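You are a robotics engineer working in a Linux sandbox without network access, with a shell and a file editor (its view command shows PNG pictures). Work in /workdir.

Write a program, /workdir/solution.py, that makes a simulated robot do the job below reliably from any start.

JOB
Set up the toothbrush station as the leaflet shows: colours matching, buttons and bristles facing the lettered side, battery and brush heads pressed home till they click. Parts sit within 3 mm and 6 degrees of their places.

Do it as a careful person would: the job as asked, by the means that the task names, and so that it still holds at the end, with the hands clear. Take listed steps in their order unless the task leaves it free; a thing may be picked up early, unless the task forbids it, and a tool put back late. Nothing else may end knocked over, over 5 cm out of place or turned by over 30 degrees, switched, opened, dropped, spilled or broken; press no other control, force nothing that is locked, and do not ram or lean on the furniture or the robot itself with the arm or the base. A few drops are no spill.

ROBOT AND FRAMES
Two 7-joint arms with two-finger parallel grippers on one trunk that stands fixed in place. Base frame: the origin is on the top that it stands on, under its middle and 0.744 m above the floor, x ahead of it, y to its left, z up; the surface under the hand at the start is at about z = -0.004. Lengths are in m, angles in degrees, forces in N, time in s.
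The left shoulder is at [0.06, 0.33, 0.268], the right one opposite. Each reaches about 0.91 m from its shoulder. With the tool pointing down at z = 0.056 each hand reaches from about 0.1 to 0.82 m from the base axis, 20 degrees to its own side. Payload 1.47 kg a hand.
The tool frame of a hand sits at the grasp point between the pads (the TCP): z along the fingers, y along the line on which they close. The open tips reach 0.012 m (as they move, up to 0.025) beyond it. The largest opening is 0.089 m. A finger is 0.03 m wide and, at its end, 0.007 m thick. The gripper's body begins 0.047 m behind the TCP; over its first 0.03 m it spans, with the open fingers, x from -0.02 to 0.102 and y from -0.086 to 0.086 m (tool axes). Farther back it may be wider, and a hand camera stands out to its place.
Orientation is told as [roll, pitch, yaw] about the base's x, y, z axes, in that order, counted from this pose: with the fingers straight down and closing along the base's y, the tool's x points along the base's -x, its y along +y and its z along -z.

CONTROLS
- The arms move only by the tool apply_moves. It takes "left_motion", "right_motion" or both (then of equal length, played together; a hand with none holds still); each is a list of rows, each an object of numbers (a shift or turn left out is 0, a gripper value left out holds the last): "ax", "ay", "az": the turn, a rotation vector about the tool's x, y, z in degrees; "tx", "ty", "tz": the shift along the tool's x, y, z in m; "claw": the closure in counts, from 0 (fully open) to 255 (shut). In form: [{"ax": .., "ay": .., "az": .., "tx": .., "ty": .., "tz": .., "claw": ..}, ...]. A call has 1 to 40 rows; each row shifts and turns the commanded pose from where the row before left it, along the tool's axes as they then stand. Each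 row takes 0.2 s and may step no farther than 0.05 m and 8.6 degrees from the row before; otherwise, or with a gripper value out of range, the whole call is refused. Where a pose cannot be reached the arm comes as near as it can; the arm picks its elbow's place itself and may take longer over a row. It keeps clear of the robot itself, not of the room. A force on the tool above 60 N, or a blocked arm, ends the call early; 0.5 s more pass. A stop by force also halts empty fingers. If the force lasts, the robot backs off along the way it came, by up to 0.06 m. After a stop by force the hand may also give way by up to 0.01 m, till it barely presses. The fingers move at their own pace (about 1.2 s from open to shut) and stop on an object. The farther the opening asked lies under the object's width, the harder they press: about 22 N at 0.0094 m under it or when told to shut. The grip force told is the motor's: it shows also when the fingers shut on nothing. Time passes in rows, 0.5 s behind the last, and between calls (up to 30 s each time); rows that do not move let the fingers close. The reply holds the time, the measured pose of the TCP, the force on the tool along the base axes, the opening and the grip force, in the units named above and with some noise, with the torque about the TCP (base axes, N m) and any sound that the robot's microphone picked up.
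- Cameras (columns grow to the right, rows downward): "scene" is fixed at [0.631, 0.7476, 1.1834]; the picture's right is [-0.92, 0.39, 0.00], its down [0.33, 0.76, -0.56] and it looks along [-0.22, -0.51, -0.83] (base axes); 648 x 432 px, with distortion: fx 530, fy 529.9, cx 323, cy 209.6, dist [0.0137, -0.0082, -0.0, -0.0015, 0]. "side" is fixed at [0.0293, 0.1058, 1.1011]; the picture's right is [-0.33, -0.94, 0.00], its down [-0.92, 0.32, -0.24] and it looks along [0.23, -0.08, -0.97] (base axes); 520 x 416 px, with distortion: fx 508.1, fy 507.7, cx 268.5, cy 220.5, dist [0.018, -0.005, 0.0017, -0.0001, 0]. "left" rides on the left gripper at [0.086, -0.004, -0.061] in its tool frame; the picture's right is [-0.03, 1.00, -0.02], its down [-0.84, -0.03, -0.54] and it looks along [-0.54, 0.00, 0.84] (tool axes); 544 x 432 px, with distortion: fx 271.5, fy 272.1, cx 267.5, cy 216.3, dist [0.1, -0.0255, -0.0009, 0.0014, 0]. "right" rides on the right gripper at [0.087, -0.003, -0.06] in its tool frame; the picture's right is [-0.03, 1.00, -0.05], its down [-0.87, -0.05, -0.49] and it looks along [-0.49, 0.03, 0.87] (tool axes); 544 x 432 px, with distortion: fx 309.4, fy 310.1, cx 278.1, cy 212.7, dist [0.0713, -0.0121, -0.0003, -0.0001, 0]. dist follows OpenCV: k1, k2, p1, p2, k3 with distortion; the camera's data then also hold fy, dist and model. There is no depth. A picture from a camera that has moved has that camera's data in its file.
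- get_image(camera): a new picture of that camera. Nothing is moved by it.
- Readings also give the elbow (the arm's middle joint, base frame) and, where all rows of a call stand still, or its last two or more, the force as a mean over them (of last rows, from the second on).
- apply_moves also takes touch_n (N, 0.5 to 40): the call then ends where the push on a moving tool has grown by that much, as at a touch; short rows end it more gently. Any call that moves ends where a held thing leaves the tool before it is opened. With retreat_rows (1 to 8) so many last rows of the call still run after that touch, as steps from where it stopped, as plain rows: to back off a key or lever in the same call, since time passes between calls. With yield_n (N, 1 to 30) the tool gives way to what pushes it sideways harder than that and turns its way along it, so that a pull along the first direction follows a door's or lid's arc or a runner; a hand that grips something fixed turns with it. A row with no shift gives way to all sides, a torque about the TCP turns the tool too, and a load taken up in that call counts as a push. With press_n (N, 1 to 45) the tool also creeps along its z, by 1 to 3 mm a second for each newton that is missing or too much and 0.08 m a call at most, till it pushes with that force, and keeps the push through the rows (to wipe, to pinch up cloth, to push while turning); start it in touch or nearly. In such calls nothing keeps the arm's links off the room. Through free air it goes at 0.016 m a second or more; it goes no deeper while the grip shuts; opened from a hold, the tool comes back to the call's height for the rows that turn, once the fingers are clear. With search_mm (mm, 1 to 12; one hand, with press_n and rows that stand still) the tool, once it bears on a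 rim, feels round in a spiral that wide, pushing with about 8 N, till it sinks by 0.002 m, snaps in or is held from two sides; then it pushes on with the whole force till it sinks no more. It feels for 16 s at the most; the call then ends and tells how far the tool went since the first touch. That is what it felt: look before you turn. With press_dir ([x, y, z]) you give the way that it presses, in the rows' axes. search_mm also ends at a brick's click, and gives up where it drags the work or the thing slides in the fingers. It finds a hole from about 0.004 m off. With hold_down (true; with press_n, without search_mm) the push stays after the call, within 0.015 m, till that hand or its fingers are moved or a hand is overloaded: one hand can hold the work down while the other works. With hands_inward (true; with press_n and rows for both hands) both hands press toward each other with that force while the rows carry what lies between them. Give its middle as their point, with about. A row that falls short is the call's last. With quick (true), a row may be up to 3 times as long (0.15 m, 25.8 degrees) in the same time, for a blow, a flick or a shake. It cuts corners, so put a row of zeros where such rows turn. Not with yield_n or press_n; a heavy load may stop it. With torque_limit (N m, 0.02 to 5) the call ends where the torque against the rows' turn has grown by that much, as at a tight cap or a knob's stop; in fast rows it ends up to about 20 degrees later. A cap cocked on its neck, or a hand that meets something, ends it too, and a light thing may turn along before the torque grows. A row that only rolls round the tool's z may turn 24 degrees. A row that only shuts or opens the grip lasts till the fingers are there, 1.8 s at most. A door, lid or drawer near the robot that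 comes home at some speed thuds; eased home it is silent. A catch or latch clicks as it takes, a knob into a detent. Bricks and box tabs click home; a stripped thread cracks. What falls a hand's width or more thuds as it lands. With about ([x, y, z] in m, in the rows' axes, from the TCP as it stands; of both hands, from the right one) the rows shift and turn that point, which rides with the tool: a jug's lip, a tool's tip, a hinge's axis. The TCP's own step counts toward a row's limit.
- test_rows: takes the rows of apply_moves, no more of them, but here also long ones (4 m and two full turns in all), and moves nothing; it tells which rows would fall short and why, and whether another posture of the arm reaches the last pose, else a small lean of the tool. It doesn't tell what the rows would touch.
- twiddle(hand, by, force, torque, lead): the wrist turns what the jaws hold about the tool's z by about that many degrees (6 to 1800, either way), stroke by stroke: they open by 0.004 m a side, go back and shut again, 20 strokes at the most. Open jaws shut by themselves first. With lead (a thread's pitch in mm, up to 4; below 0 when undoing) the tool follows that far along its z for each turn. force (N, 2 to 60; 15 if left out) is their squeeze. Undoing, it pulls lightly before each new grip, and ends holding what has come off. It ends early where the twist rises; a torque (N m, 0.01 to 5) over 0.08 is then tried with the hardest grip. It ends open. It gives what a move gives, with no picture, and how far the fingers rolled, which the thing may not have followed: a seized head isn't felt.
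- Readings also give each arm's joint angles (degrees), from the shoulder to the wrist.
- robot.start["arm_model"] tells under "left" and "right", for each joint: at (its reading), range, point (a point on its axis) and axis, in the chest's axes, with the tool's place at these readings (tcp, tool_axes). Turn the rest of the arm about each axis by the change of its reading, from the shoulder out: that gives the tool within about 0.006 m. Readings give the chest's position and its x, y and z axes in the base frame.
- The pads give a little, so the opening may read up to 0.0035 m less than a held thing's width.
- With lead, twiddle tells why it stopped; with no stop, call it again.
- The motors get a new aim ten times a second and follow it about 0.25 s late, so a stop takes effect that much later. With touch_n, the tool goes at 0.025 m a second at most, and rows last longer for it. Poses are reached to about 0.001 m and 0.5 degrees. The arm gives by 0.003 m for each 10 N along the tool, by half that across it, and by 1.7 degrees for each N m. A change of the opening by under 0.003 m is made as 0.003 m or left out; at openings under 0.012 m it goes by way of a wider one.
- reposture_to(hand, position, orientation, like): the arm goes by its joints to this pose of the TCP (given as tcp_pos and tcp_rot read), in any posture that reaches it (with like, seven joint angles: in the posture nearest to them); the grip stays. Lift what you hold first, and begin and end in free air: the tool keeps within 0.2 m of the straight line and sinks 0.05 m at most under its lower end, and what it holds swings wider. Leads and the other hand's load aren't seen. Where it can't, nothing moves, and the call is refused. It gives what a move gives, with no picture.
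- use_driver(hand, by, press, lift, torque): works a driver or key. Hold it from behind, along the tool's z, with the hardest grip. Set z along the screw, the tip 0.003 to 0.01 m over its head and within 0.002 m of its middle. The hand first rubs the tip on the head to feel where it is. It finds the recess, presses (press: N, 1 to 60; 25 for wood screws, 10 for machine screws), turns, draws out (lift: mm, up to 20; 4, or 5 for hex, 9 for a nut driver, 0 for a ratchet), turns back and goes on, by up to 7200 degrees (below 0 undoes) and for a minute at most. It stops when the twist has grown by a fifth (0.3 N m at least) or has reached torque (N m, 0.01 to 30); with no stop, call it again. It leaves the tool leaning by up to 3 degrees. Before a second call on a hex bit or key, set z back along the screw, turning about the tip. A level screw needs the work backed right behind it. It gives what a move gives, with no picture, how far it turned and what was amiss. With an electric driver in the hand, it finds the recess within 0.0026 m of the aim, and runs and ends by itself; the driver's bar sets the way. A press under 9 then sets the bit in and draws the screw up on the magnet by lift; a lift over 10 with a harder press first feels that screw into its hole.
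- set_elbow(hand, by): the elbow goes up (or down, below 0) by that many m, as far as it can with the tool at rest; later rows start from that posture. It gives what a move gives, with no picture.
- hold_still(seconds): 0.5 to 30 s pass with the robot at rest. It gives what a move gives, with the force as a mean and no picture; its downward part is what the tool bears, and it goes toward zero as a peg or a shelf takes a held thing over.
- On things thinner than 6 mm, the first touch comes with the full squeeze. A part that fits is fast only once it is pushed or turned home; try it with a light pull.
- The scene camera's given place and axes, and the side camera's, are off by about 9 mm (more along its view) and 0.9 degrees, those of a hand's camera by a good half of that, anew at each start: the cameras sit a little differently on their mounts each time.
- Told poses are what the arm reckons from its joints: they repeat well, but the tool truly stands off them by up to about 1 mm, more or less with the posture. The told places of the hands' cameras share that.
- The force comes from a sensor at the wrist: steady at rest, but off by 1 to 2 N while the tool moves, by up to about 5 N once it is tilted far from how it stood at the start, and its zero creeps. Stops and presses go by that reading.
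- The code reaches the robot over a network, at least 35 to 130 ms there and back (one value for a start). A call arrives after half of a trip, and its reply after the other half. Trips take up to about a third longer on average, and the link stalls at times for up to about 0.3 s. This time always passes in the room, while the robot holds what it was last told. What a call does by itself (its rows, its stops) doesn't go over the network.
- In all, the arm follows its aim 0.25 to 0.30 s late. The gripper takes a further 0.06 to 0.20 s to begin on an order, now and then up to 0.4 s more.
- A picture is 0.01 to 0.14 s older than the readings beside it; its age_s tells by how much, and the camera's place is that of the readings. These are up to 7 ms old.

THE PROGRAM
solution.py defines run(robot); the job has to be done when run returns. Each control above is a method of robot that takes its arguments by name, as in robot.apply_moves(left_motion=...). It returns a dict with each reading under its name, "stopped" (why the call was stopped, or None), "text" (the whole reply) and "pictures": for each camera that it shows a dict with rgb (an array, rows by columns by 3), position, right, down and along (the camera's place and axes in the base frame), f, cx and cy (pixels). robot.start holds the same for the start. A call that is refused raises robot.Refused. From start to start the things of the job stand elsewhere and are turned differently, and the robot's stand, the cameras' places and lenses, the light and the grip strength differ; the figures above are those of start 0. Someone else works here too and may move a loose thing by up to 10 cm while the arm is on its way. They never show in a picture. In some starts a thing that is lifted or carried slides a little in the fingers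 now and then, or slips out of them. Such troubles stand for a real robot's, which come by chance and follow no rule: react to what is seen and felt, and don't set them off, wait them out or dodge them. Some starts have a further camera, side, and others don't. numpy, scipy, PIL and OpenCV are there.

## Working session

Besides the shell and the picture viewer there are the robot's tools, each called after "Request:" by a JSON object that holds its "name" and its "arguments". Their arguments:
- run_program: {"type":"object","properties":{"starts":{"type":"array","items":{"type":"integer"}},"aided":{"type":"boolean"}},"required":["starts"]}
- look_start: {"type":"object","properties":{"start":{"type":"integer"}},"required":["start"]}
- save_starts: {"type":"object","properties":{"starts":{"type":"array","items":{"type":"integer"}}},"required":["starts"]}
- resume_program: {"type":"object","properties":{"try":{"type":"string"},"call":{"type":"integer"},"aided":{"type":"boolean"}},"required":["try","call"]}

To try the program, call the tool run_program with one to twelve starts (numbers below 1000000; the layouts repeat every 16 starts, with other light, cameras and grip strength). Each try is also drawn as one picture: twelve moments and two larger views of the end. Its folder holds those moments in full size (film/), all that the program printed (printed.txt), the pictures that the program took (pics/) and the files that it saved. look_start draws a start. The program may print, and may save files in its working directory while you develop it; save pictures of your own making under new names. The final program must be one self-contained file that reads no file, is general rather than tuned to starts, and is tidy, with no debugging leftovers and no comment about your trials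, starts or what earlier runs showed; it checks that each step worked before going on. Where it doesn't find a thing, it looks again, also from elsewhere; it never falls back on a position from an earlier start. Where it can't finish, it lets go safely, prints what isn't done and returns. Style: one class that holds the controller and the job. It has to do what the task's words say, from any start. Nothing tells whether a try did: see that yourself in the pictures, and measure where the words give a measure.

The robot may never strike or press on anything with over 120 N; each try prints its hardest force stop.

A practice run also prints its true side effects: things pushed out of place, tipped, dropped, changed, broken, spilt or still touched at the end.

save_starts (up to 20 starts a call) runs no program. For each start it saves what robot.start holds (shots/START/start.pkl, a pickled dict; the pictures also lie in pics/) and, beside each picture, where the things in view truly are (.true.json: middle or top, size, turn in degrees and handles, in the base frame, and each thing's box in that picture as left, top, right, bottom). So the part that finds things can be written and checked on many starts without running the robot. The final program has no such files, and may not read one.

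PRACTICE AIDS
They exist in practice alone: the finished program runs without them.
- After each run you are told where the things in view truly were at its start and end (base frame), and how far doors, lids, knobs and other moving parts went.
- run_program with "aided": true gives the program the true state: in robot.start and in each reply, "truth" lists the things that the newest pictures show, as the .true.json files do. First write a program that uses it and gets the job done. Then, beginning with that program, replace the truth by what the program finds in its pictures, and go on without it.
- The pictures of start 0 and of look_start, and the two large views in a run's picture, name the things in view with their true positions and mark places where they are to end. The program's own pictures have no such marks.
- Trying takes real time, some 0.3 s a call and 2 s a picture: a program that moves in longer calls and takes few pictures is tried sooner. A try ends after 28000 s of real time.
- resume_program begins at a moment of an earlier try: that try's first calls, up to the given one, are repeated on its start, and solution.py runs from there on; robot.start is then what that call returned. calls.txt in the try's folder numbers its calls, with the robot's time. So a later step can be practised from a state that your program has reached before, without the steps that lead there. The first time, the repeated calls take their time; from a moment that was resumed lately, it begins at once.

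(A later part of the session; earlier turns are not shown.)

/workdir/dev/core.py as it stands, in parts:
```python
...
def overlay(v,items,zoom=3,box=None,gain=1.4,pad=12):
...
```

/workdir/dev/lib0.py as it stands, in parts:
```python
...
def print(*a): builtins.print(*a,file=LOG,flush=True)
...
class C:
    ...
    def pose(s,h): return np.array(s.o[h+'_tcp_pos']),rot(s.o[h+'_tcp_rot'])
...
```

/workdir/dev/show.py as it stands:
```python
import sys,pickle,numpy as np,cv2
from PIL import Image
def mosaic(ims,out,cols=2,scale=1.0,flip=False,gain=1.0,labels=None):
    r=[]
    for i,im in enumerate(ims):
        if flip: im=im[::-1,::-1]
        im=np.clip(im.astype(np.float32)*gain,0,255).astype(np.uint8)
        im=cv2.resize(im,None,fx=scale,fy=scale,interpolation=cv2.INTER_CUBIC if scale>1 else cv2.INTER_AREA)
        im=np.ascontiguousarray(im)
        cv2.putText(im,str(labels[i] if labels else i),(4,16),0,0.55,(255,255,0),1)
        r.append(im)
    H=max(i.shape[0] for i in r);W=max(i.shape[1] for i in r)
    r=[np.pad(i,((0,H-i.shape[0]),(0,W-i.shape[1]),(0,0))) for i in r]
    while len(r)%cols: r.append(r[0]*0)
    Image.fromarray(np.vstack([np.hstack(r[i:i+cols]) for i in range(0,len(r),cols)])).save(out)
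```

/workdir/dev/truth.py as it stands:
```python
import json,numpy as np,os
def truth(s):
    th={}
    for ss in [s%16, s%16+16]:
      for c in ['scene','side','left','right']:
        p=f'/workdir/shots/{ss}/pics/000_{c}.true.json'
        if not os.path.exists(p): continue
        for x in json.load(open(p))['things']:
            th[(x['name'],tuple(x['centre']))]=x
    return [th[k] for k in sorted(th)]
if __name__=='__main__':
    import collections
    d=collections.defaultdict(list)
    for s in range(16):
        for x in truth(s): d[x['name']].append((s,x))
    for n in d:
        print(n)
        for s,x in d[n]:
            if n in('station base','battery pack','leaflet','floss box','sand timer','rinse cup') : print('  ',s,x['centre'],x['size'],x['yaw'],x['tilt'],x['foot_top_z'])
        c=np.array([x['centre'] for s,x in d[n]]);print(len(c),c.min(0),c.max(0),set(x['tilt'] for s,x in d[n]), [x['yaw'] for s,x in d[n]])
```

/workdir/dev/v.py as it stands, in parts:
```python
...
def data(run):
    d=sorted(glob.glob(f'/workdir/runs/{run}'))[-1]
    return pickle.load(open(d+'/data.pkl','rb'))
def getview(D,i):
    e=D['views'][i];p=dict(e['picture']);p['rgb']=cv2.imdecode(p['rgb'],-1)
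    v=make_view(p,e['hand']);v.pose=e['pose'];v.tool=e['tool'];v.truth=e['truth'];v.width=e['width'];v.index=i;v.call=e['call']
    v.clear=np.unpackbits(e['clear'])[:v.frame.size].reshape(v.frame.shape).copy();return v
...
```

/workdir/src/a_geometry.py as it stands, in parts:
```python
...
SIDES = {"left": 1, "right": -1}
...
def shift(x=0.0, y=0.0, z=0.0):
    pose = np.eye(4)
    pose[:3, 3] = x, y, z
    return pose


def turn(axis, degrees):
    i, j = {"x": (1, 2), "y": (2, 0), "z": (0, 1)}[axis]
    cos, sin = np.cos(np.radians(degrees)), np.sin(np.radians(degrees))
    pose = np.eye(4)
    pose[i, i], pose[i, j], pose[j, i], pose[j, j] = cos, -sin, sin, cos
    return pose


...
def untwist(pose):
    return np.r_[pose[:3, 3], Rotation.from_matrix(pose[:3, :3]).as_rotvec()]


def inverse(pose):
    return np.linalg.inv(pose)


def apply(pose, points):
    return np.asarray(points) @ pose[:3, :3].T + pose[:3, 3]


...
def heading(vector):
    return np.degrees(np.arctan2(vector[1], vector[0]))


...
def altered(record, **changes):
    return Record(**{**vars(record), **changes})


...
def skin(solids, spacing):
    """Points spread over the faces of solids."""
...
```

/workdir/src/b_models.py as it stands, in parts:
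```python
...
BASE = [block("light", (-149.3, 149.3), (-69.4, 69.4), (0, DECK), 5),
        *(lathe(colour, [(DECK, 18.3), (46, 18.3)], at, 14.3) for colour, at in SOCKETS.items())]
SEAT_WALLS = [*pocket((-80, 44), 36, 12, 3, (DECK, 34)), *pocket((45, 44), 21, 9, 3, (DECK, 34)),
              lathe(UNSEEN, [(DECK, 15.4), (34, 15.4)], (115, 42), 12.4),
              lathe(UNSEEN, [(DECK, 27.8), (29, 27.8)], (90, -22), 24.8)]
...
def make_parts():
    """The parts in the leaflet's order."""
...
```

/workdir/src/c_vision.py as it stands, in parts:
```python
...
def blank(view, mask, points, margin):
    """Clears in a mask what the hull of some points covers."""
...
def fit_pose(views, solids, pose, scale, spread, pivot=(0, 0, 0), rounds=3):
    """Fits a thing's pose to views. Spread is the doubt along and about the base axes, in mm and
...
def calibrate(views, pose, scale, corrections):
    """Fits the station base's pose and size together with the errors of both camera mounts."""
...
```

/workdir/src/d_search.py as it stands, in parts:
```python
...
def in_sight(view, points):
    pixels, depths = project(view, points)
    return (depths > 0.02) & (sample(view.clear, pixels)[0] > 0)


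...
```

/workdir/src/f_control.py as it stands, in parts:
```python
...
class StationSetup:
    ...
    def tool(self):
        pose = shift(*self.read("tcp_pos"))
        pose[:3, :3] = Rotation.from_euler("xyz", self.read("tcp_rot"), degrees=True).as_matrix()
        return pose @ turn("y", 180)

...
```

```bash
cd /workdir && grep -E "PLAN|GAP|PRESS|CHECK|TROUBLE|END|gripped|heard" runs/009_start12/log.txt | sed -E 's/\. apply.*heard/heard/' | cut -c1-150
```

```text
[70 118] PLAN battery aside cost 7.4 pitch -30 spin -127 open 0.088 [ 0.2    -0.5     0.0003] yaw -7.2 lean 0.0
[75 130] gripped 0.0699 0.07
[92 158] PLAN battery home cost 3.0 pitch -15 spin 90 open 0.04 [ 0.1322 -0.1017  0.0223] yaw 72.7 lean 0.0
[98 167] gripped 0.022 0.0221
[107 178] GAP battery [-0.1 -0.8  9.2]
[108 183]     heard': 'snap'}
[108 183] GAP2 battery [-0.7  0.   0.7] True
[117 193] CHECK battery 0.68 [-0.1  0.7  1.9] 1.2
[125 200] PLAN timer home cost 0.4 pitch 0 spin -165 open 0.04 [0.19   0.0836 0.0223] yaw 43.1 lean 0.0
[131 211] gripped 0.0222 0.0228
[140 222] GAP timer [-0.3 -0.1 -1.3]
[149 231] CHECK timer 0.69 [ 0.2  0.4 -0.7] 0.5
[157 241] PLAN floss home cost 0.6 pitch 0 spin -90 open 0.034 [0.169  0.0163 0.0223] yaw -106.6 lean 0.0
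[163 254] gripped 0.0156 0.0158
[172 266] GAP floss [-0.8  0.  12.6]
[173 270] GAP2 floss [ 0.6 -0.3  0.6] False
[182 279] CHECK floss 0.47 [-0.3 -0.4 -0.9] 1.4
[190 289] PLAN cup home cost 1.2 pitch 0 spin 150 open 0.074 [0.244  0.0419 0.0223] yaw 73.2 lean 0.0
[196 301] gripped 0.0556 0.0554
[205 312] GAP cup [-0.3  0.4  0.3]
[216 324] CHECK cup 0.44 [-0.8  0.   0.1] 0.6
[228 343] PLAN blue handle home cost 0.7 pitch 0 spin -15 open 0.044 [ 0.19   -0.1521  0.0223] yaw 73.2 lean 0.0
[234 358] gripped 0.0264 0.0231
[241 372] GAP blue handle [0.6 0.  1. ]
[252 384] CHECK blue handle 0.71 [-1.4 -0.2 -1.2] 0.6
[260 395] PLAN pink handle home cost 0.9 pitch 0 spin -15 open 0.044 [ 0.2074 -0.093   0.0223] yaw 72.8 lean 0.0
[266 411] gripped 0.0264 0.0231
[277 428] GAP pink handle [ 0.7 -0.7  1.2]
[286 438] CHECK pink handle 0.71 [-1.1  0.4 -1.2] 0.5
[295 454] PLAN green handle home cost 1.5 pitch 15 spin -30 open 0.044 [ 0.2251 -0.0363  0.0223] yaw 72.7 lean 0.0
[303 474] gripped 0.0264 0.0231
[310 488] GAP green handle [ 0.  -0.4  0.1]
[319 498] CHECK green handle 0.64 [-0.2  0.3 -1. ] 0.8
[327 507] PLAN blue collar home cost 0.4 pitch 0 spin 150 open 0.036 [ 0.1885 -0.1504  0.1568] yaw 132.7 lean 0.0
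[333 520] gripped 0.0185 0.0188
[342 535] GAP blue collar [-0.1 -0.6  0.3]
[351 544] CHECK blue collar 0.82 [ 0.3 -0.8 -1.1] 0.1
[361 556] PLAN pink collar home cost 0.5 pitch 0 spin 165 open 0.036 [ 0.2065 -0.0934  0.1568] yaw 102.9 lean 0.0
[367 569] gripped 0.0185 0.0188
[374 585] GAP pink collar [-0.2  0.1 -0.1]
[383 594] CHECK pink collar 0.8 [ 1.  -0.4 -1.4] 0.1
[391 601] PLAN green collar home cost 2.3 pitch -30 spin 0 open 0.036 [ 0.2254 -0.0357  0.157 ] yaw 27.8 lean 0.0
[399 614] gripped 0.0184 0.0
[399 614] TROUBLE green collar the fingers did not close on it install>move_on>take
[408 625] TROUBLE green collar it is not in sight install>move_on>locate
[409 626] TROUBLE green collar it is not in sight install>move_on>locate
[410 627] TROUBLE green collar it is not in sight install>move_on>locate
[423 649] PLAN blue handle's head home cost 2.9 pitch 0 spin 0 open 0.02 [ 0.1876 -0.1497  0.1648] yaw 72.8 lean 0.0
[431 668] gripped 0.0108 0.0112
[435 675] TROUBLE blue handle's head its seat has moved install>move_on>insert>align
[452 699] PLAN blue handle's head home cost 0.2 pitch 0 spin 0 open 0.029 [ 0.1876 -0.1497  0.1648] yaw 72.8 lean 0.0
[458 712] gripped 0.0108 0.0112
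[465 720] GAP blue handle's head [-0.2  0.2 19.7]
[466 738] GAP2 blue handle's head [ 1.8  0.9 19.9] False
[473 743] GAP blue handle's head [ 0.1  0.3 13.1]
[474 746] GAP2 blue handle's head [0.9 1.  6.4] False
[475 763] PRESS 16 False [1.4 2.8 4.6]
[476 780] PRESS 28 False [1.7 3.2 3.4]
[477 796] PRESS 44 False [1.5 4.1 2. ]
[488 809] CHECK blue handle's head 0.68 [3.5 1.2 0.8] 1.9
[498 824] PLAN pink handle's head home cost 0.3 pitch 0 spin 0 open 0.029 [ 0.2059 -0.0922  0.1648] yaw 72.8 lean 0.0
[504 835] gripped 0.0108 0.0109
[508 843] TROUBLE pink handle's head its seat has moved install>move_on>insert>align
[523 870] TROUBLE pink handle's head it is not in sight install>move_on>locate
[524 875] TROUBLE pink handle's head it is not in sight install>move_on>locate
[525 876] TROUBLE pink handle's head it is not in sight install>move_on>locate
[534 891] PLAN green handle's head home cost 1.4 pitch 0 spin 0 open 0.029 [ 0.2254 -0.0357  0.165 ] yaw 72.8 lean 0.0
[542 902] gripped 0.0108 0.0109
[549 913] GAP green handle's head [ 0.1  0.2 11.7]
[550 930] GAP2 green handle's head [-0.5  0.8  4. ] False
[551 947] PRESS 16 False [-0.2  1.5  2.8]
[552 964] PRESS 28 False [-0.2  1.5  1.4]
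[553 974]     heard': 'snap'}
[553 974] PRESS 44 True [ 0.7  3.8 -0.3]
[564 986] CHECK green handle's head 0.71 [ 0.6  1.  -0.1] 2.3
[566 990] END real 1118 cpu 189 undone ['green collar', "pink handle's head"]
```

View /workdir/runs/009_start12/film.png

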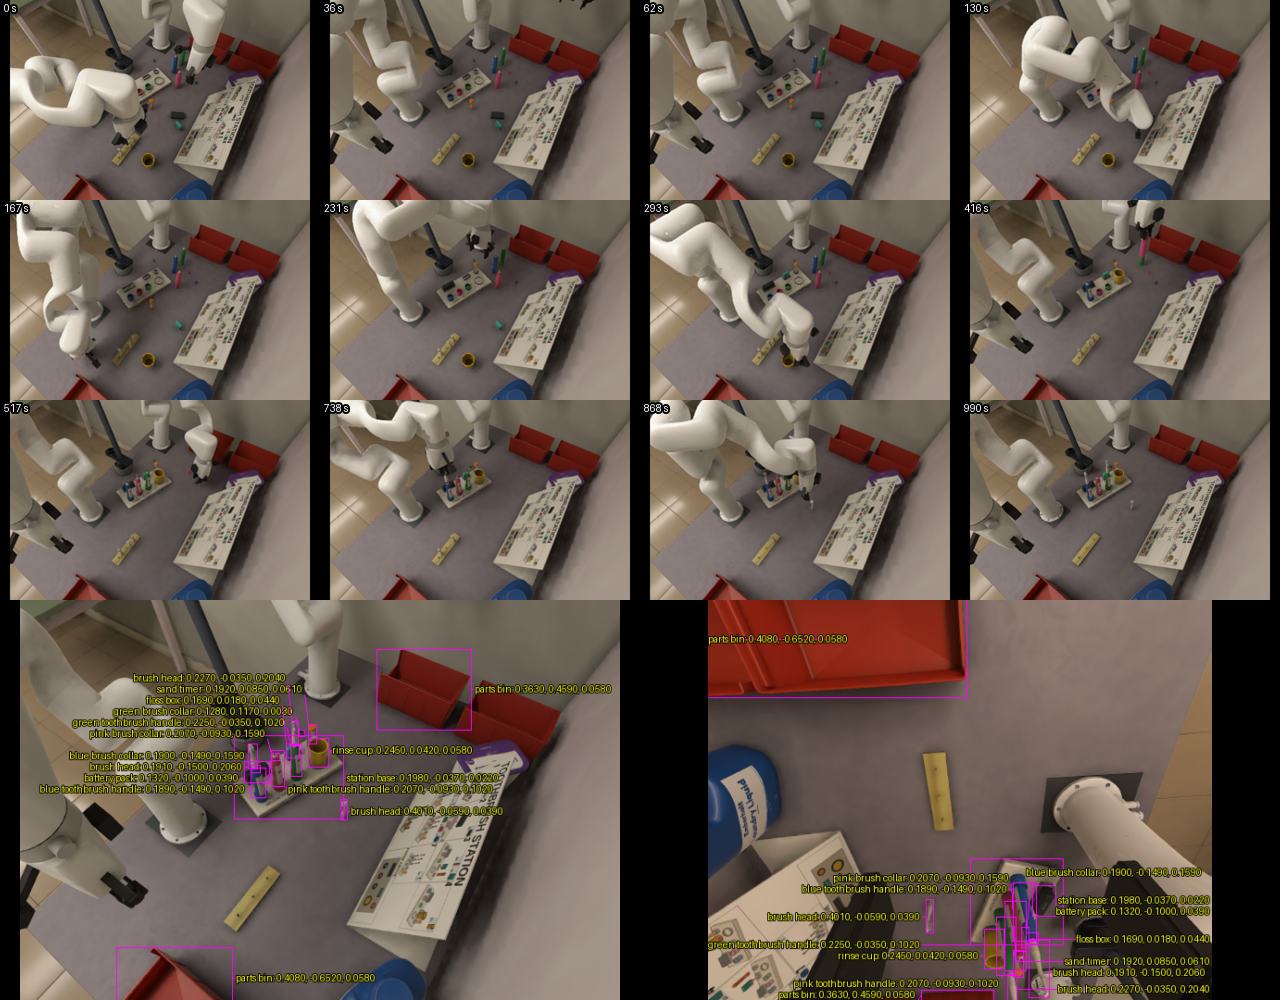

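```bash
cd /workdir && grep -E "GAP|PRESS|CHECK|TROUBLE|END|heard" runs/009_start1/log.txt | sed -E 's/\. apply.*heard/heard/' | cut -c1-150; echo; awk -F'[][ ]' '$2>=383 && $2<=408' runs/009_start12/log.txt | grep -v travel | cut -c1-170
```

```text
[110 186] GAP battery [-0.2  0.  14.1]
[111 197] GAP2 battery [-0.6 -0.4  7.4] False
[112 214] PRESS 16 False [-0.7 -0.1  6.4]
[113 231] PRESS 28 False [-0.7  0.   6. ]
[114 248] PRESS 44 False [-0.6 -0.2  4.5]
[125 262] CHECK battery 0.73 [-0.9 -0.2  0.8] 3.1
[148 293] GAP timer [ 0.5  0.5 -1.1]
[157 303] CHECK timer 0.76 [ 0.3  0.1 -0.9] 0.1
[182 331] GAP floss [ 0.5  0.3 11. ]
[183 348] GAP2 floss [ 3.7  0.4 11. ] False
[190 353] GAP floss [ 0.6  1.  10.4]
[191 370] GAP2 floss [ 3.7  1.1 10.1] False
[198 374] GAP floss [-0.2  1.   9.8]
[199 392] GAP2 floss [3.3 2.6 9.9] False
[206 396] GAP floss [0.4 0.6 9.8]
[207 414] GAP2 floss [3.3 1.1 9.8] False
[208 414] TROUBLE floss it does not go in install>move_on>insert
[236 449] GAP floss [ 0.6  0.4 11.4]
[237 456] GAP2 floss [-1.5 -0.6  0.4] False
[248 468] CHECK floss 0.58 [-0.7 -0.2 -2.1] 1.2
[269 494] GAP cup [-0.1  0.1 -0.6]
[278 504] CHECK cup 0.33 [-0.6 -1.4  0.1] 1.1
[307 550] GAP blue handle [-0.  -0.2 22.2]
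[308 559] GAP2 blue handle [-3.6  1.1  0.4] False
[317 575] CHECK blue handle 0.65 [-0.4 -0.8 -0.9] 0.9
[340 610] GAP pink handle [-0.1 -0.5  1.2]
[349 625] CHECK pink handle 0.65 [-0.3 -0.1 -1. ] 0.4
[374 669] GAP green handle [-0.3  0.   0.4]
[385 688] CHECK green handle 0.61 [-0.1 -0.8 -1.4] 0.2
[393 698] TROUBLE blue collar it is not in sight install>move_on>locate
[394 700] TROUBLE blue collar it is not in sight install>move_on>locate
[395 700] TROUBLE blue collar it is not in sight install>move_on>locate
[396 702] TROUBLE blue collar it is not in sight install>move_on>locate
[418 732] GAP pink collar [ 0.1 -0.7  0.3]
[427 741] CHECK pink collar 0.85 [ 0.2 -0.   0.4] 0.0
[442 760] TROUBLE green collar it slipped out of the fingers install>move_on>take>go>follow>arrived
[474 806] GAP green collar [ 0.2 -0.8  0.1]
[483 816] CHECK green collar 0.82 [ 0.6 -0.7 -0.4] 0.1
[513 870] GAP blue handle's head [-0.5  0.7  8.8]
[514 886]     heard': 'snap'}
[514 886] GAP2 blue handle's head [2.  3.2 0.9] True
[523 896] CHECK blue handle's head 0.75 [-0.4  1.2  0.3] 6.2
[548 940] GAP pink handle's head [-0.1  0.3 11.3]
[549 954]     heard': 'snap'}
[549 954] GAP2 pink handle's head [-0.4  2.3  0.9] True
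[558 965] CHECK pink handle's head 0.72 [-1.1  1.2  0.5] 4.3
[583 1006] GAP green handle's head [ 0.3  0.4 18.3]
[584 1023] GAP2 green handle's head [ 1.8  0.  18.2] False
[591 1027] GAP green handle's head [-0.4  0.5 18.2]
[592 1046] GAP2 green handle's head [0.1 2.7 2.8] False
[593 1051]     heard': 'snap'}
[593 1051] PRESS 16 True [0.9 2.3 2. ]
[604 1063] CHECK green handle's head 0.77 [-0.9  1.3  0.8] 4.5
[606 1070] END real 1147 cpu 186 undone ['blue collar']

[383 594]   fit 52 base [82, 83] q 0.70 sh 0.65 d [ 0.7  1.  -0. ] [ 0.   0.  -0.1] [ 0.1973 -0.0368  0.0003] yaw 72.8 lean 0.0
[383 594]   fit 53 pink collar [82, 83] q 0.80 sh 2.00 d [ 1.  -0.4 -1.4] [ 0.1 -0.   0. ] [ 0.2068 -0.0926  0.1554] yaw 102.8 lean 0.1
[383 594] CHECK pink collar 0.8 [ 1.  -0.4 -1.4] 0.1
[385 598]     . apply l 9  [0.1082, 0.1431, 0.1318] [0.3, -7.2, 77.7] F [-0.6, -0.3, 0.0] w 0.0888 q [ 60 -51  21 170  14  66 -37] 
[388 601]     . apply l 7  [0.1155, 0.1569, 0.082] [-0.2, -22.1, 97.8] F [-0.5, -0.1, 0.3] w 0.0888 q [ 48 -27  30 165  11  62 -17] 
[389 601] search green collar 1.3 [0.1139 0.1702 0.0003] yaw 0.0 lean 0.0
[391 601] PLAN green collar home cost 2.3 pitch -30 spin 0 open 0.036 [ 0.2254 -0.0357  0.157 ] yaw 27.8 lean 0.0
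[392 606]     . apply l 1  [0.1155, 0.1569, 0.0819] [-0.2, -22.1, 97.8] F [-0.5, -0.3, 0.1] w 0.036 q [ 48 -27  30 165  11  62 -17] 
[393 608]     . apply l 4  [0.1191, 0.1289, 0.2061] [-0.2, -22.0, 97.8] F [-0.2, -0.5, 0.3] w 0.036 q [ 48 -36  25 148   8  86 -18] 
[394 609]     . repos l 0  [0.114, 0.1154, 0.2054] [0.1, -30.2, 89.9] F [-0.6, -0.3, -0.4] w 0.036 q [ 80 -22   1 141  -4  90  -8] 
[396 611]     . apply l 5  [0.114, 0.1656, 0.0498] [0.1, -30.1, 89.9] F [-0.1, -0.6, -0.1] w 0.036 q [ 76 -11   2 162  -6  58  -7] 
[397 611]   fit 54 green collar [86] q 0.76 sh 1.00 d [-0.3 -1.7 -0. ] [-0. -0.  0.] [0.1136 0.1686 0.0003] yaw 0.0 lean 0.0
[398 612]     . apply l 2 {'touch_n': 6} [0.1135, 0.1638, 0.0318] [0.1, -30.0, 89.9] F [-0.7, -0.2, 0.4] w 0.036 q [ 76  -6   2 163  -7  54  -6] 
[399 614]     . apply l 1  [0.1137, 0.1627, 0.0329] [0.0, -29.9, 89.9] F [-1.0, -0.8, 4.1] w 0.0 q [ 76  -7   2 162  -7  54  -6] 
[399 614] gripped 0.0184 0.0
[399 614] TROUBLE green collar the fingers did not close on it install>move_on>take
[400 616]     . apply l 1  [0.1137, 0.1629, 0.033] [0.1, -30.0, 89.9] F [-0.9, -0.3, 0.1] w 0.0119 q [ 76  -7   2 162  -7  54  -6] 
[401 617]     . apply l 2  [0.1136, 0.1338, 0.0925] [0.0, -29.9, 89.9] F [-0.5, -0.5, -0.1] w 0.0119 q [ 76 -13   4 155  -5  68  -8] 
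[402 619]     . apply l 1  [0.1137, 0.1339, 0.0922] [0.1, -30.0, 89.9] F [-0.7, -0.1, -0.1] w 0.0888 q [ 76 -13   4 155  -5  68  -8] 
[404 621]     . apply l 6  [0.1139, 0.1562, 0.0818] [0.0, -21.9, 90.0] F [-0.5, -0.3, 0.6] w 0.0888 q [ 75 -25   3 166  -4  60 -10] 
[405 621]    truth green brush collar [0.116, 0.161, 0.003] -52.0 0
[407 625]     . apply l 9  [0.1307, 0.1486, 0.1307] [-0.1, -7.0, 130.1] F [-0.7, -0.2, 0.4] w 0.0888 q [ 66 -48   1 170   3  64  15] 
[408 625]    truth green brush collar [0.128, 0.117, 0.003] -53.0 0
[408 625] search green collar 0.8 None
[408 625] TROUBLE green collar it is not in sight install>move_on>locate
```

```bash
cd /workdir && cat > dev/l.sh <<'E'
#!/bin/bash
# dev/l.sh RUN from to [grep -E pattern]
awk -F'[][ ]' -v a=$2 -v b=$3 '$2>=a && $2<=b' /workdir/runs/$1/log.txt | grep -v "travel" | grep -E "${4:-.}" | sed -E 's/ q \[[^]]*\]//; s/ +/ /g' | cut -c1-${W:-170}
E
chmod +x dev/l.sh; grep -E "calibration" runs/009_start1/log.txt; dev/l.sh 009_start1 84 125 "fit|truth|GAP|PRESS|HOVER|PLAN|press|touch"; dev/l.sh 009_start1 165 192 "fit|truth|GAP|HOVER|PLAN"
```

```text
[60 73] calibration [ 0.2207  0.0026 -0.0022] -129.7 0.938 0.82 [array([ 3.5, -0.3, -6.3]), array([-3.4,  3.4, -4.8])]
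[88 156] truth battery pack [0.18, -0.499, 0.013] 120.0 0
[93 160] PLAN battery home cost 3.5 pitch -15 spin -90 open 0.039 [0.3004 0.034 0.0185] yaw -129.7 lean 0.0
[99 168] fit 1 battery [19] q 0.60 sh 1.00 d [ 0.4 -0.5 -0. ] [-0. -0. -0.] [ 0.1814 -0.499 -0.0022] yaw 120.3 lean 0.0
[100 170] . apply r 2 {'touch_n': 6} [0.1843, -0.5042, 0.0372] [0.0, -15.0, 120.3] F [-0.4, 0.3, 0.3] w 0.0389 
[105 182] truth battery pack [0.3, 0.033, 0.05] -130.0 0
[105 182] fit 2 battery [20] q 0.70 sh 0.45 d [ 1.2 0.4 -1.7] [-0. -1.2 0.6] [0.3014 0.0343 0.0369] yaw -128.9 lean 1.2
[105 182] fit 3 base [20] q 0.50 sh 0.57 d [-0.1 -0.6 -0. ] [0. 0. 0.3] [ 0.2206 0.002 -0.0022] yaw -129.5 lean 0.0
[107 184] truth battery pack [0.297, 0.032, 0.052] -130.0 1
[107 184] fit 4 battery [21] q 0.76 sh 0.48 d [ 0.4 -0.4 -0.2] [-0. 0.3 1.4] [0.2995 0.0332 0.039 ] yaw -128.0 lean 0.1
[107 184] fit 5 base [21] q 0.53 sh 0.58 d [ 0.1 -0.1 -0. ] [0. 0. 0.] [ 0.2207 0.0019 -0.0022] yaw -129.4 lean 0.0
[109 185] truth battery pack [0.298, 0.033, 0.047] -131.0 1
[109 185] HOVER [-0.4 0. 15.5] [0.3 0.0337 0.034 ] yaw -129.3 lean 0.2
[110 186] . apply r 10 {'touch_n': 3} [0.3018, 0.0376, 0.0739] [0.1, -13.9, -131.4] F [-0.5, 0.0, 0.8] w 0.0209 {'stopped': "stopped in row 3 (right hand): TOUCH"}
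[110 186] GAP battery [-0.2 0. 14.1]
[111 197] . apply r 8 {'press_n': 8, 'search_mm': 3} [0.3014, 0.0372, 0.0672] [-0.3, -13.8, -130.3] F [0.1, 1.2, 0.6] w 0.0209 {'stopped': 'stopped in row 8 (right hand):
[111 197] GAP2 battery [-0.6 -0.4 7.4] False
[112 214] . apply r 8 {'press_n': 16, 'search_mm': 1} [0.3013, 0.0375, 0.0662] [-0.1, -13.7, -130.9] F [-0.1, 1.1, 8.5] w 0.0209 {'the right tool went since the first tou
[112 214] PRESS 16 False [-0.7 -0.1 6.4]
[113 231] . apply r 8 {'press_n': 28, 'search_mm': 1} [0.3013, 0.0376, 0.0658] [-0.1, -13.6, -130.4] F [1.3, 1.0, 6.3] w 0.0209 {'the right tool went since the first touc
[113 231] PRESS 28 False [-0.7 0. 6. ]
[114 248] . apply r 8 {'press_n': 44, 'search_mm': 1} [0.3014, 0.0374, 0.0643] [-0.1, -13.6, -130.9] F [2.8, 0.3, 7.6] w 0.0209 {'the right tool went since the first touc
[114 248] PRESS 44 False [-0.6 -0.2 4.5]
[122 258] truth station base [0.218, 0.002, 0.019] -130.0 0
[122 258] truth battery pack [0.297, 0.033, 0.036] -131.0 1
[125 262] fit 6 base [23, 24] q 0.65 sh 1.50 d [-2.8 0.3 -0. ] [ 0. 0. -0.4] [ 0.2179 0.0022 -0.0022] yaw -129.8 lean 0.0
[125 262] fit 7 battery [23, 24] q 0.73 sh 2.00 d [-0.9 -0.2 0.8] [-2. -0.6 -2.3] [0.2968 0.0331 0.0193] yaw -132.1 lean 2.1
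[167 312] PLAN floss home cost 1.1 pitch -15 spin 90 open 0.033 [ 0.2222 -0.058 0.0185] yaw 50.1 lean 0.0
[171 318] fit 15 floss [35] q 0.63 sh 1.00 d [-0.2 0.1 -0. ] [ 0. 0. -0.7] [ 0.3969 -0.1822 -0.0022] yaw 107.3 lean 0.0
[177 328] truth floss box [0.221, -0.058, 0.06] -130.0 0
[177 328] fit 16 floss [36] q 0.51 sh 0.23 d [-0.1 -0. 0. ] [-0. 0. 0.6] [ 0.2214 -0.0579 0.039 ] yaw 50.9 lean 0.2
[177 328] fit 17 base [36] q 0.55 sh 0.32 d [ 0.9 2.4 -0. ] [0. 0. 0.6] [ 0.2185 0.0033 -0.0022] yaw -129.3 lean 0.0
[179 328] truth floss box [0.224, -0.056, 0.06] -130.0 0
[179 328] fit 18 floss [37] q 0.59 sh 0.25 d [ 0.1 0.2 -0.3] [ 0. -0. 0.4] [ 0.2241 -0.0552 0.0387] yaw 51.3 lean 0.2
[179 328] fit 19 base [37] q 0.50 sh 0.32 d [ 1.4 1.7 -0. ] [ 0. -0. 0.1] [ 0.2199 0.005 -0.0022] yaw -129.2 lean 0.0
[181 329] truth floss box [0.226, -0.054, 0.055] -130.0 0
[181 329] HOVER [ 0.7 0.5 15.8] [ 0.2259 -0.0531 0.0343] yaw 50.8 lean 0.2
[182 331] GAP floss [ 0.5 0.3 11. ]
[183 348] GAP2 floss [ 3.7 0.4 11. ] False
[185 349] truth floss box [0.224, -0.057, 0.056] -129.0 0
[185 349] fit 20 floss [39] q 0.59 sh 0.25 d [-0.2 -0.6 -0.6] [-0. -0.4 -0.8] [ 0.2234 -0.057 0.034 ] yaw 51.0 lean 0.5
[185 349] fit 21 base [39] q 0.59 sh 0.31 d [ 0. -1.1 -0. ] [ 0. -0. -0.2] [ 0.2199 0.0039 -0.0022] yaw -129.4 lean 0.0
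[187 350] truth floss box [0.225, -0.055, 0.061] -129.0 1
[187 350] fit 22 floss [40] q 0.68 sh 0.24 d [-0.4 -0.1 -0.4] [ 0. -0.2 1.3] [ 0.2249 -0.0552 0.0385] yaw 52.1 lean 0.4
[187 350] fit 23 base [40] q 0.51 sh 0.32 d [ 0.1 0.7 -0. ] [ 0. -0. 0.3] [ 0.22 0.0046 -0.0022] yaw -129.2 lean 0.0
[189 351] truth floss box [0.226, -0.054, 0.056] -131.0 1
[189 351] HOVER [-0.2 0.4 14.9] [ 0.2252 -0.0542 0.0334] yaw 50.7 lean 0.5
[190 353] GAP floss [ 0.6 1. 10.4]
[191 370] GAP2 floss [ 3.7 1.1 10.1] False
```

```bash
cd /workdir && python dev/v.py 009_start1 fits 2 3 4 5 16 17 18 19
```

```text
(no output)
```

View /workdir/viz/v.png

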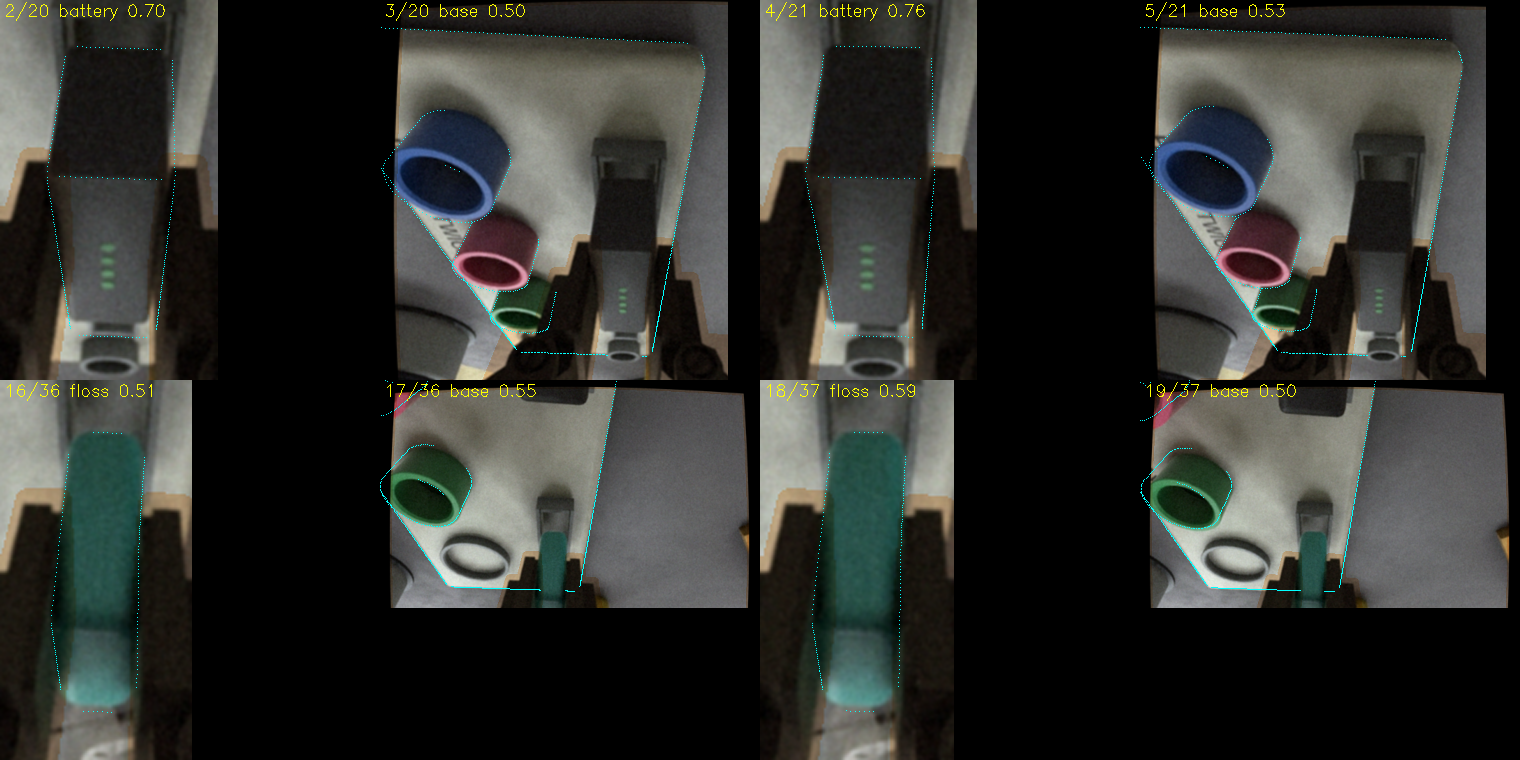

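```bash
cd /workdir && cat > dev/t16.py <<'E'
from v import *
ims=[];lab=[]
W=[altered(s,colour='dark') for s in SEAT_WALLS]
for run in ('009_start1','009_start12'):
    D=data(run)
    for k,f in enumerate(D['fits']):
        if f['name']=='base' and k<30: print(run,k,f['views'],end='; ')
D=data('009_start12')
f=[f for f in D['fits'] if f['name']=='base']
for ff in (f[0],f[1],f[2],f[3]):
  for i in ff['views']:
    v=getview(D,i)
    for sol in (W[:4],W[4:8],W[8:9],W[9:]):
        c=apply(ff['pose'],np.mean([s.at for s in sol],0)*ff['scale']);c[2]=0.03
        if in_sight(v,c[None])[0] and np.linalg.norm(v.pose[:3,3]-c)<0.24:
            ims.append(overlay(v,[(sol,ff['pose'],ff['scale'])],zoom=-380,pad=14));lab.append(i)
print(len(ims));mosaic(ims[:8],'viz/v.png',cols=4,labels=lab)
E
PYTHONPATH=dev python dev/t16.py
```

```text
Traceback (most recent call last):
  File "/workdir/dev/t16.py", line 1, in <module>
    from v import *
  File "/workdir/dev/v.py", line 4, in <module>
    from core import *
  File "/workdir/dev/core.py", line 3, in <module>
    open('/tmp/allsrc.py','w').write(''.join(open(_f).read() for _f in sorted(glob.glob('/workdir/src/[a-y]_*.py'))));exec(compile(open('/tmp/allsrc.py').read(),'/tmp/allsrc.py','exec'))
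                                                                                                                      ~~~~^^^^^^^^^^^^^^^^^^^^^^^^^^^^^^^^^^^^^^^^^^^^^^^^^^^^^^^^^^^^^^^^
  File "/tmp/allsrc.py", line 11, in <module>
    import cv2
ModuleNotFoundError: No module named 'cv2'
```

View /workdir/viz/v.png

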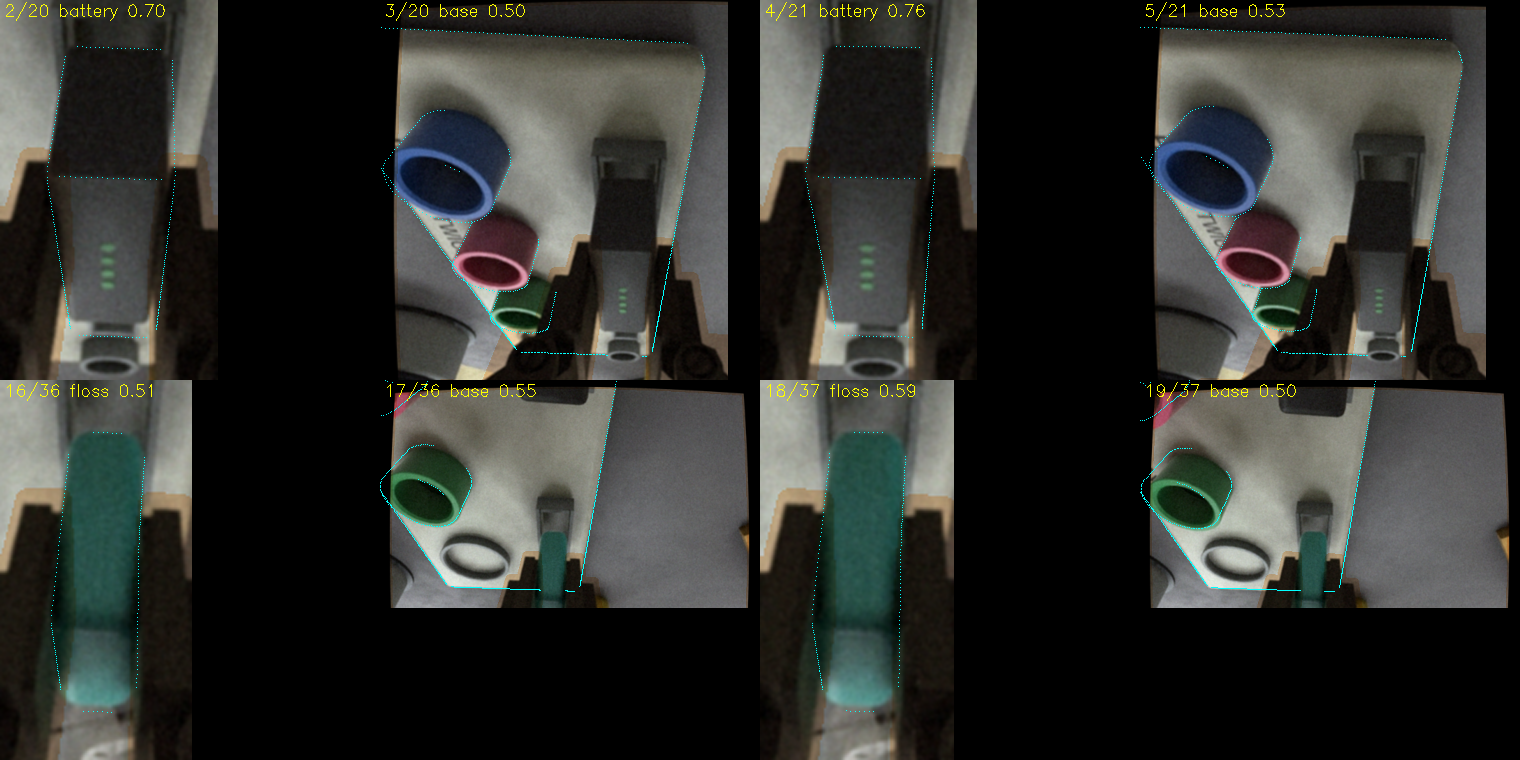

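```bash
cd /workdir && sed -i '/if f\[.name.\]==.base. and k<30/d; /for k,f in enumerate/d' dev/t16.py && python dev/t16.py
```

```text
9
```

View /workdir/viz/v.png

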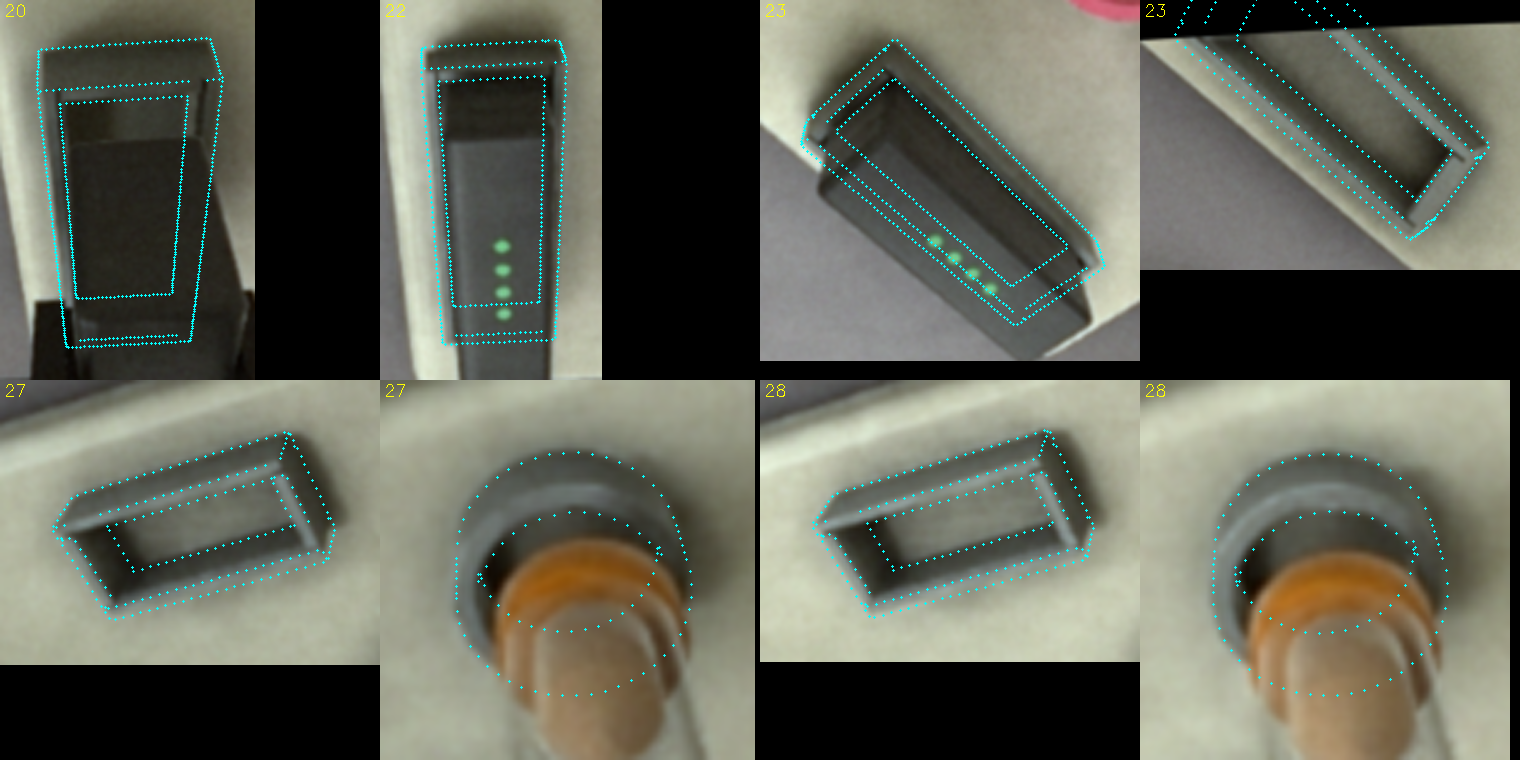

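```bash
cd /workdir && cat > dev/t17.py <<'E'
from v import *
import core
P={t.name:t for t in make_parts()}
def model(x):
    n=x['name']
    for k,m in (('battery','battery'),('timer','timer'),('floss','floss'),('cup','cup'),('head',"blue handle's head")):
        if k in n: return P[m]
    if 'handle' in n or 'collar' in n: return P[n.split()[0]+' '+n.split()[-1]]
def true_pose(x,s):
    t=model(x);return shift(*x['centre'])@turn('z',x['yaw'])@shift(z=-t.skin[:,2].max()/2*s)
def masked(D,i,s):
    v=getview(D,i)
    seen={}
    for j in range(i+1):
        for x in D['views'][j]['truth']:
            if model(x) and ('head' not in x['name'] or j==i): seen[x['name']+(str(x['centre']) if 'head' in x['name'] else '')]=x
    for x in seen.values():
        sk=model(x).skin
        if 'handle' in x['name'] and x['centre'][2]<0.105: sk=sk[sk[:,2]>0.022]
        blank(v,v.clear,apply(true_pose(x,s),sk*s),4)
    return v
if __name__=='__main__':
  core.BASE=BASE=BASE+[altered(s,colour='grey') for s in SEAT_WALLS]
  for run,first in (('009_start12',22),('009_start1',23)):
    D=data(run);m=D['maps'][0];s=m['scale']
    fs=[f for f in D['fits'] if f['name']=='base' and f['views'][0]>=first]
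    ids=sorted({i for f in fs for i in f['views']})
    vs=[masked(D,i,s) for i in ids]
    r=calibrate(vs,fs[0]['pose'],s,m['corrections'])
    r=calibrate(vs,r.pose,r.scale,r.corrections)
    print(run,len(vs),'level',m['level'],r.pose[:3,3],heading(r.pose[:3,0]),s,r.scale,r.quality)
    for h in SIDES:
        for c in (m['corrections'][h],r.corrections[h]): u=untwist(c);print('  ',h,(u[:3]*1000).round(1),np.degrees(u[3:]).round(2))
    out=[]
    for v in vs:
        f=fit_pose([v],BASE,r.pose,r.scale,(2,2,2,0,0,.3),apply(inverse(r.pose),v.tool[:3,3])*[1,1,0])
        if f.share>.25: out.append(f"{v.index}{v.hand[0]} {((f.pose-r.pose)[:3,3]*1000).round(1)} {f.quality:.2f}")
    print('; '.join(out))
E
python dev/t17.py
```

```text
009_start12 32 level 0.00029564799745521246 [ 0.1979 -0.0381 -0.001 ] 73.00704911787288 0.9980452107128063 0.9967484537508143 0.6659992925618812
   left [3.4 1.5 6.5] [-0.28 -0.19  0.12]
   left [3.5 1.1 8.3] [-0.27 -0.19 -0.09]
   right [-6.4  0.6 -7.4] [-0.3   0.31  0.15]
   right [-4.3 -1.1 -6.3] [-0.3   0.04  0.3 ]
22r [ 0.3 -0.9  0. ] 0.65; 23r [ 0.3 -1.3 -0.5] 0.56; 27r [ 0.6 -0.   0.1] 0.67; 28r [ 0.6  0.2 -0.2] 0.67; 30r [ 0.9 -0.1 -0.1] 0.69; 31r [ 0.3 -0.1 -0.2] 0.69; 35r [ 0.5  2.4 -0.7] 0.55; 36r [ 0.2  2.2 -0.8] 0.56; 38r [ 0.6  2.1 -0.2] 0.52; 39r [ 0.4 -0.6 -0.1] 0.61; 43r [-0.  -0.2  0.2] 0.69; 44r [-0.  -0.1  0.1] 0.68; 46r [0.2 0.2 0.4] 0.77; 47r [ 0.2 -1.1 -0.4] 0.71; 51l [ 0.1 -0.2 -0.1] 0.80; 53l [-0.2  0.2 -0.3] 0.86; 54l [ 0.1  0.8 -0.3] 0.70; 58l [ 0.2  0.2 -0.4] 0.75; 59l [ 0.3  0.1 -0.4] 0.75; 61l [-0.  -0.1 -0.2] 0.80; 62l [ 0.3  0.9 -0.4] 0.69; 66l [ 0.5 -0.   0.1] 0.74; 68l [ 0.5  0.4 -0.1] 0.73; 69l [ 0.5  1.1 -0.3] 0.74; 75l [-1.   0.  -0.2] 0.74; 76l [-0.4  0.3  0.5] 0.89; 101r [ 1.  -2.7 -1.7] 0.79; 114r [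 0.9 -1.6 -0.4] 0.76
009_start1 40 level -0.0021568712826654955 [ 0.2183  0.0024 -0.002 ] -129.85885446864475 0.938033715770768 0.9456292951595309 0.6619504455045342
   left [ 3.5 -0.3 -6.3] [ 0.27 -0.03  0.23]
   left [ 3.1  2.9 -9.4] [ 0.68 -0.    0.17]
   right [-3.4  3.4 -4.8] [-0.48 -0.5  -0.57]
   right [-2.8  4.6 -7.4] [-0.39 -0.54 -0.5 ]
23r [-0.8 -0.7  0.1] 0.60; 24r [-0.7 -0.1  0.4] 0.49; 28r [ 0.  -0.1  0.4] 0.69; 29r [-0.3  0.   0.3] 0.69; 31r [ 0.  -0.  -0.1] 0.71; 32r [-0.5 -0.   0.6] 0.54; 36r [ 0.3  0.6 -0. ] 0.58; 37r [ 1.   1.5 -0. ] 0.59; 39r [1.1 0.4 0.5] 0.61; 40r [1.2 1.2 0.1] 0.60; 42r [1. 1. 0.] 0.63; 43r [ 1.2  1.1 -0.1] 0.58; 45r [1.  0.5 0.1] 0.61; 46r [1.3 1.3 0.1] 0.58; 51r [-0.7 -0.8 -0.1] 0.58; 53r [-0.6 -0.5  0.3] 0.67; 54r [-0.5 -0.2 -0.8] 0.66; 61r [-0.2 -0.6 -0.2] 0.72; 65l [-0.4  0.1 -0.5] 0.72; 66l [ 0.4 -0.4  0.2] 0.69; 68l [ 0.7  0.2 -0.2] 0.75; 69l [-0.1  0.2 -1.2] 0.74; 73l [-0.4  0.9 -0.9] 0.75; 75l [ 0.5 -0.  -0.2] 0.79; 76l [ 0.   1.3 -0.7] 0.69; 80l [0.7 0.4 0.2] 0.80; 82l [ 0.7 -0.4  0.3] 0.85; 83l [-0.  -0.  -2.4] 0.65; 91l [ 0.  -0.1  0.8] 0.65; 92l [ 0.1 -0.2  0.9] 0.65; 103l [ 0.4 -0.1  0.7] 0.75; 104l [0.3 0.3 0.2] 0.66; 112r [-0.1 -0.7 -0.6] 0.70
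```

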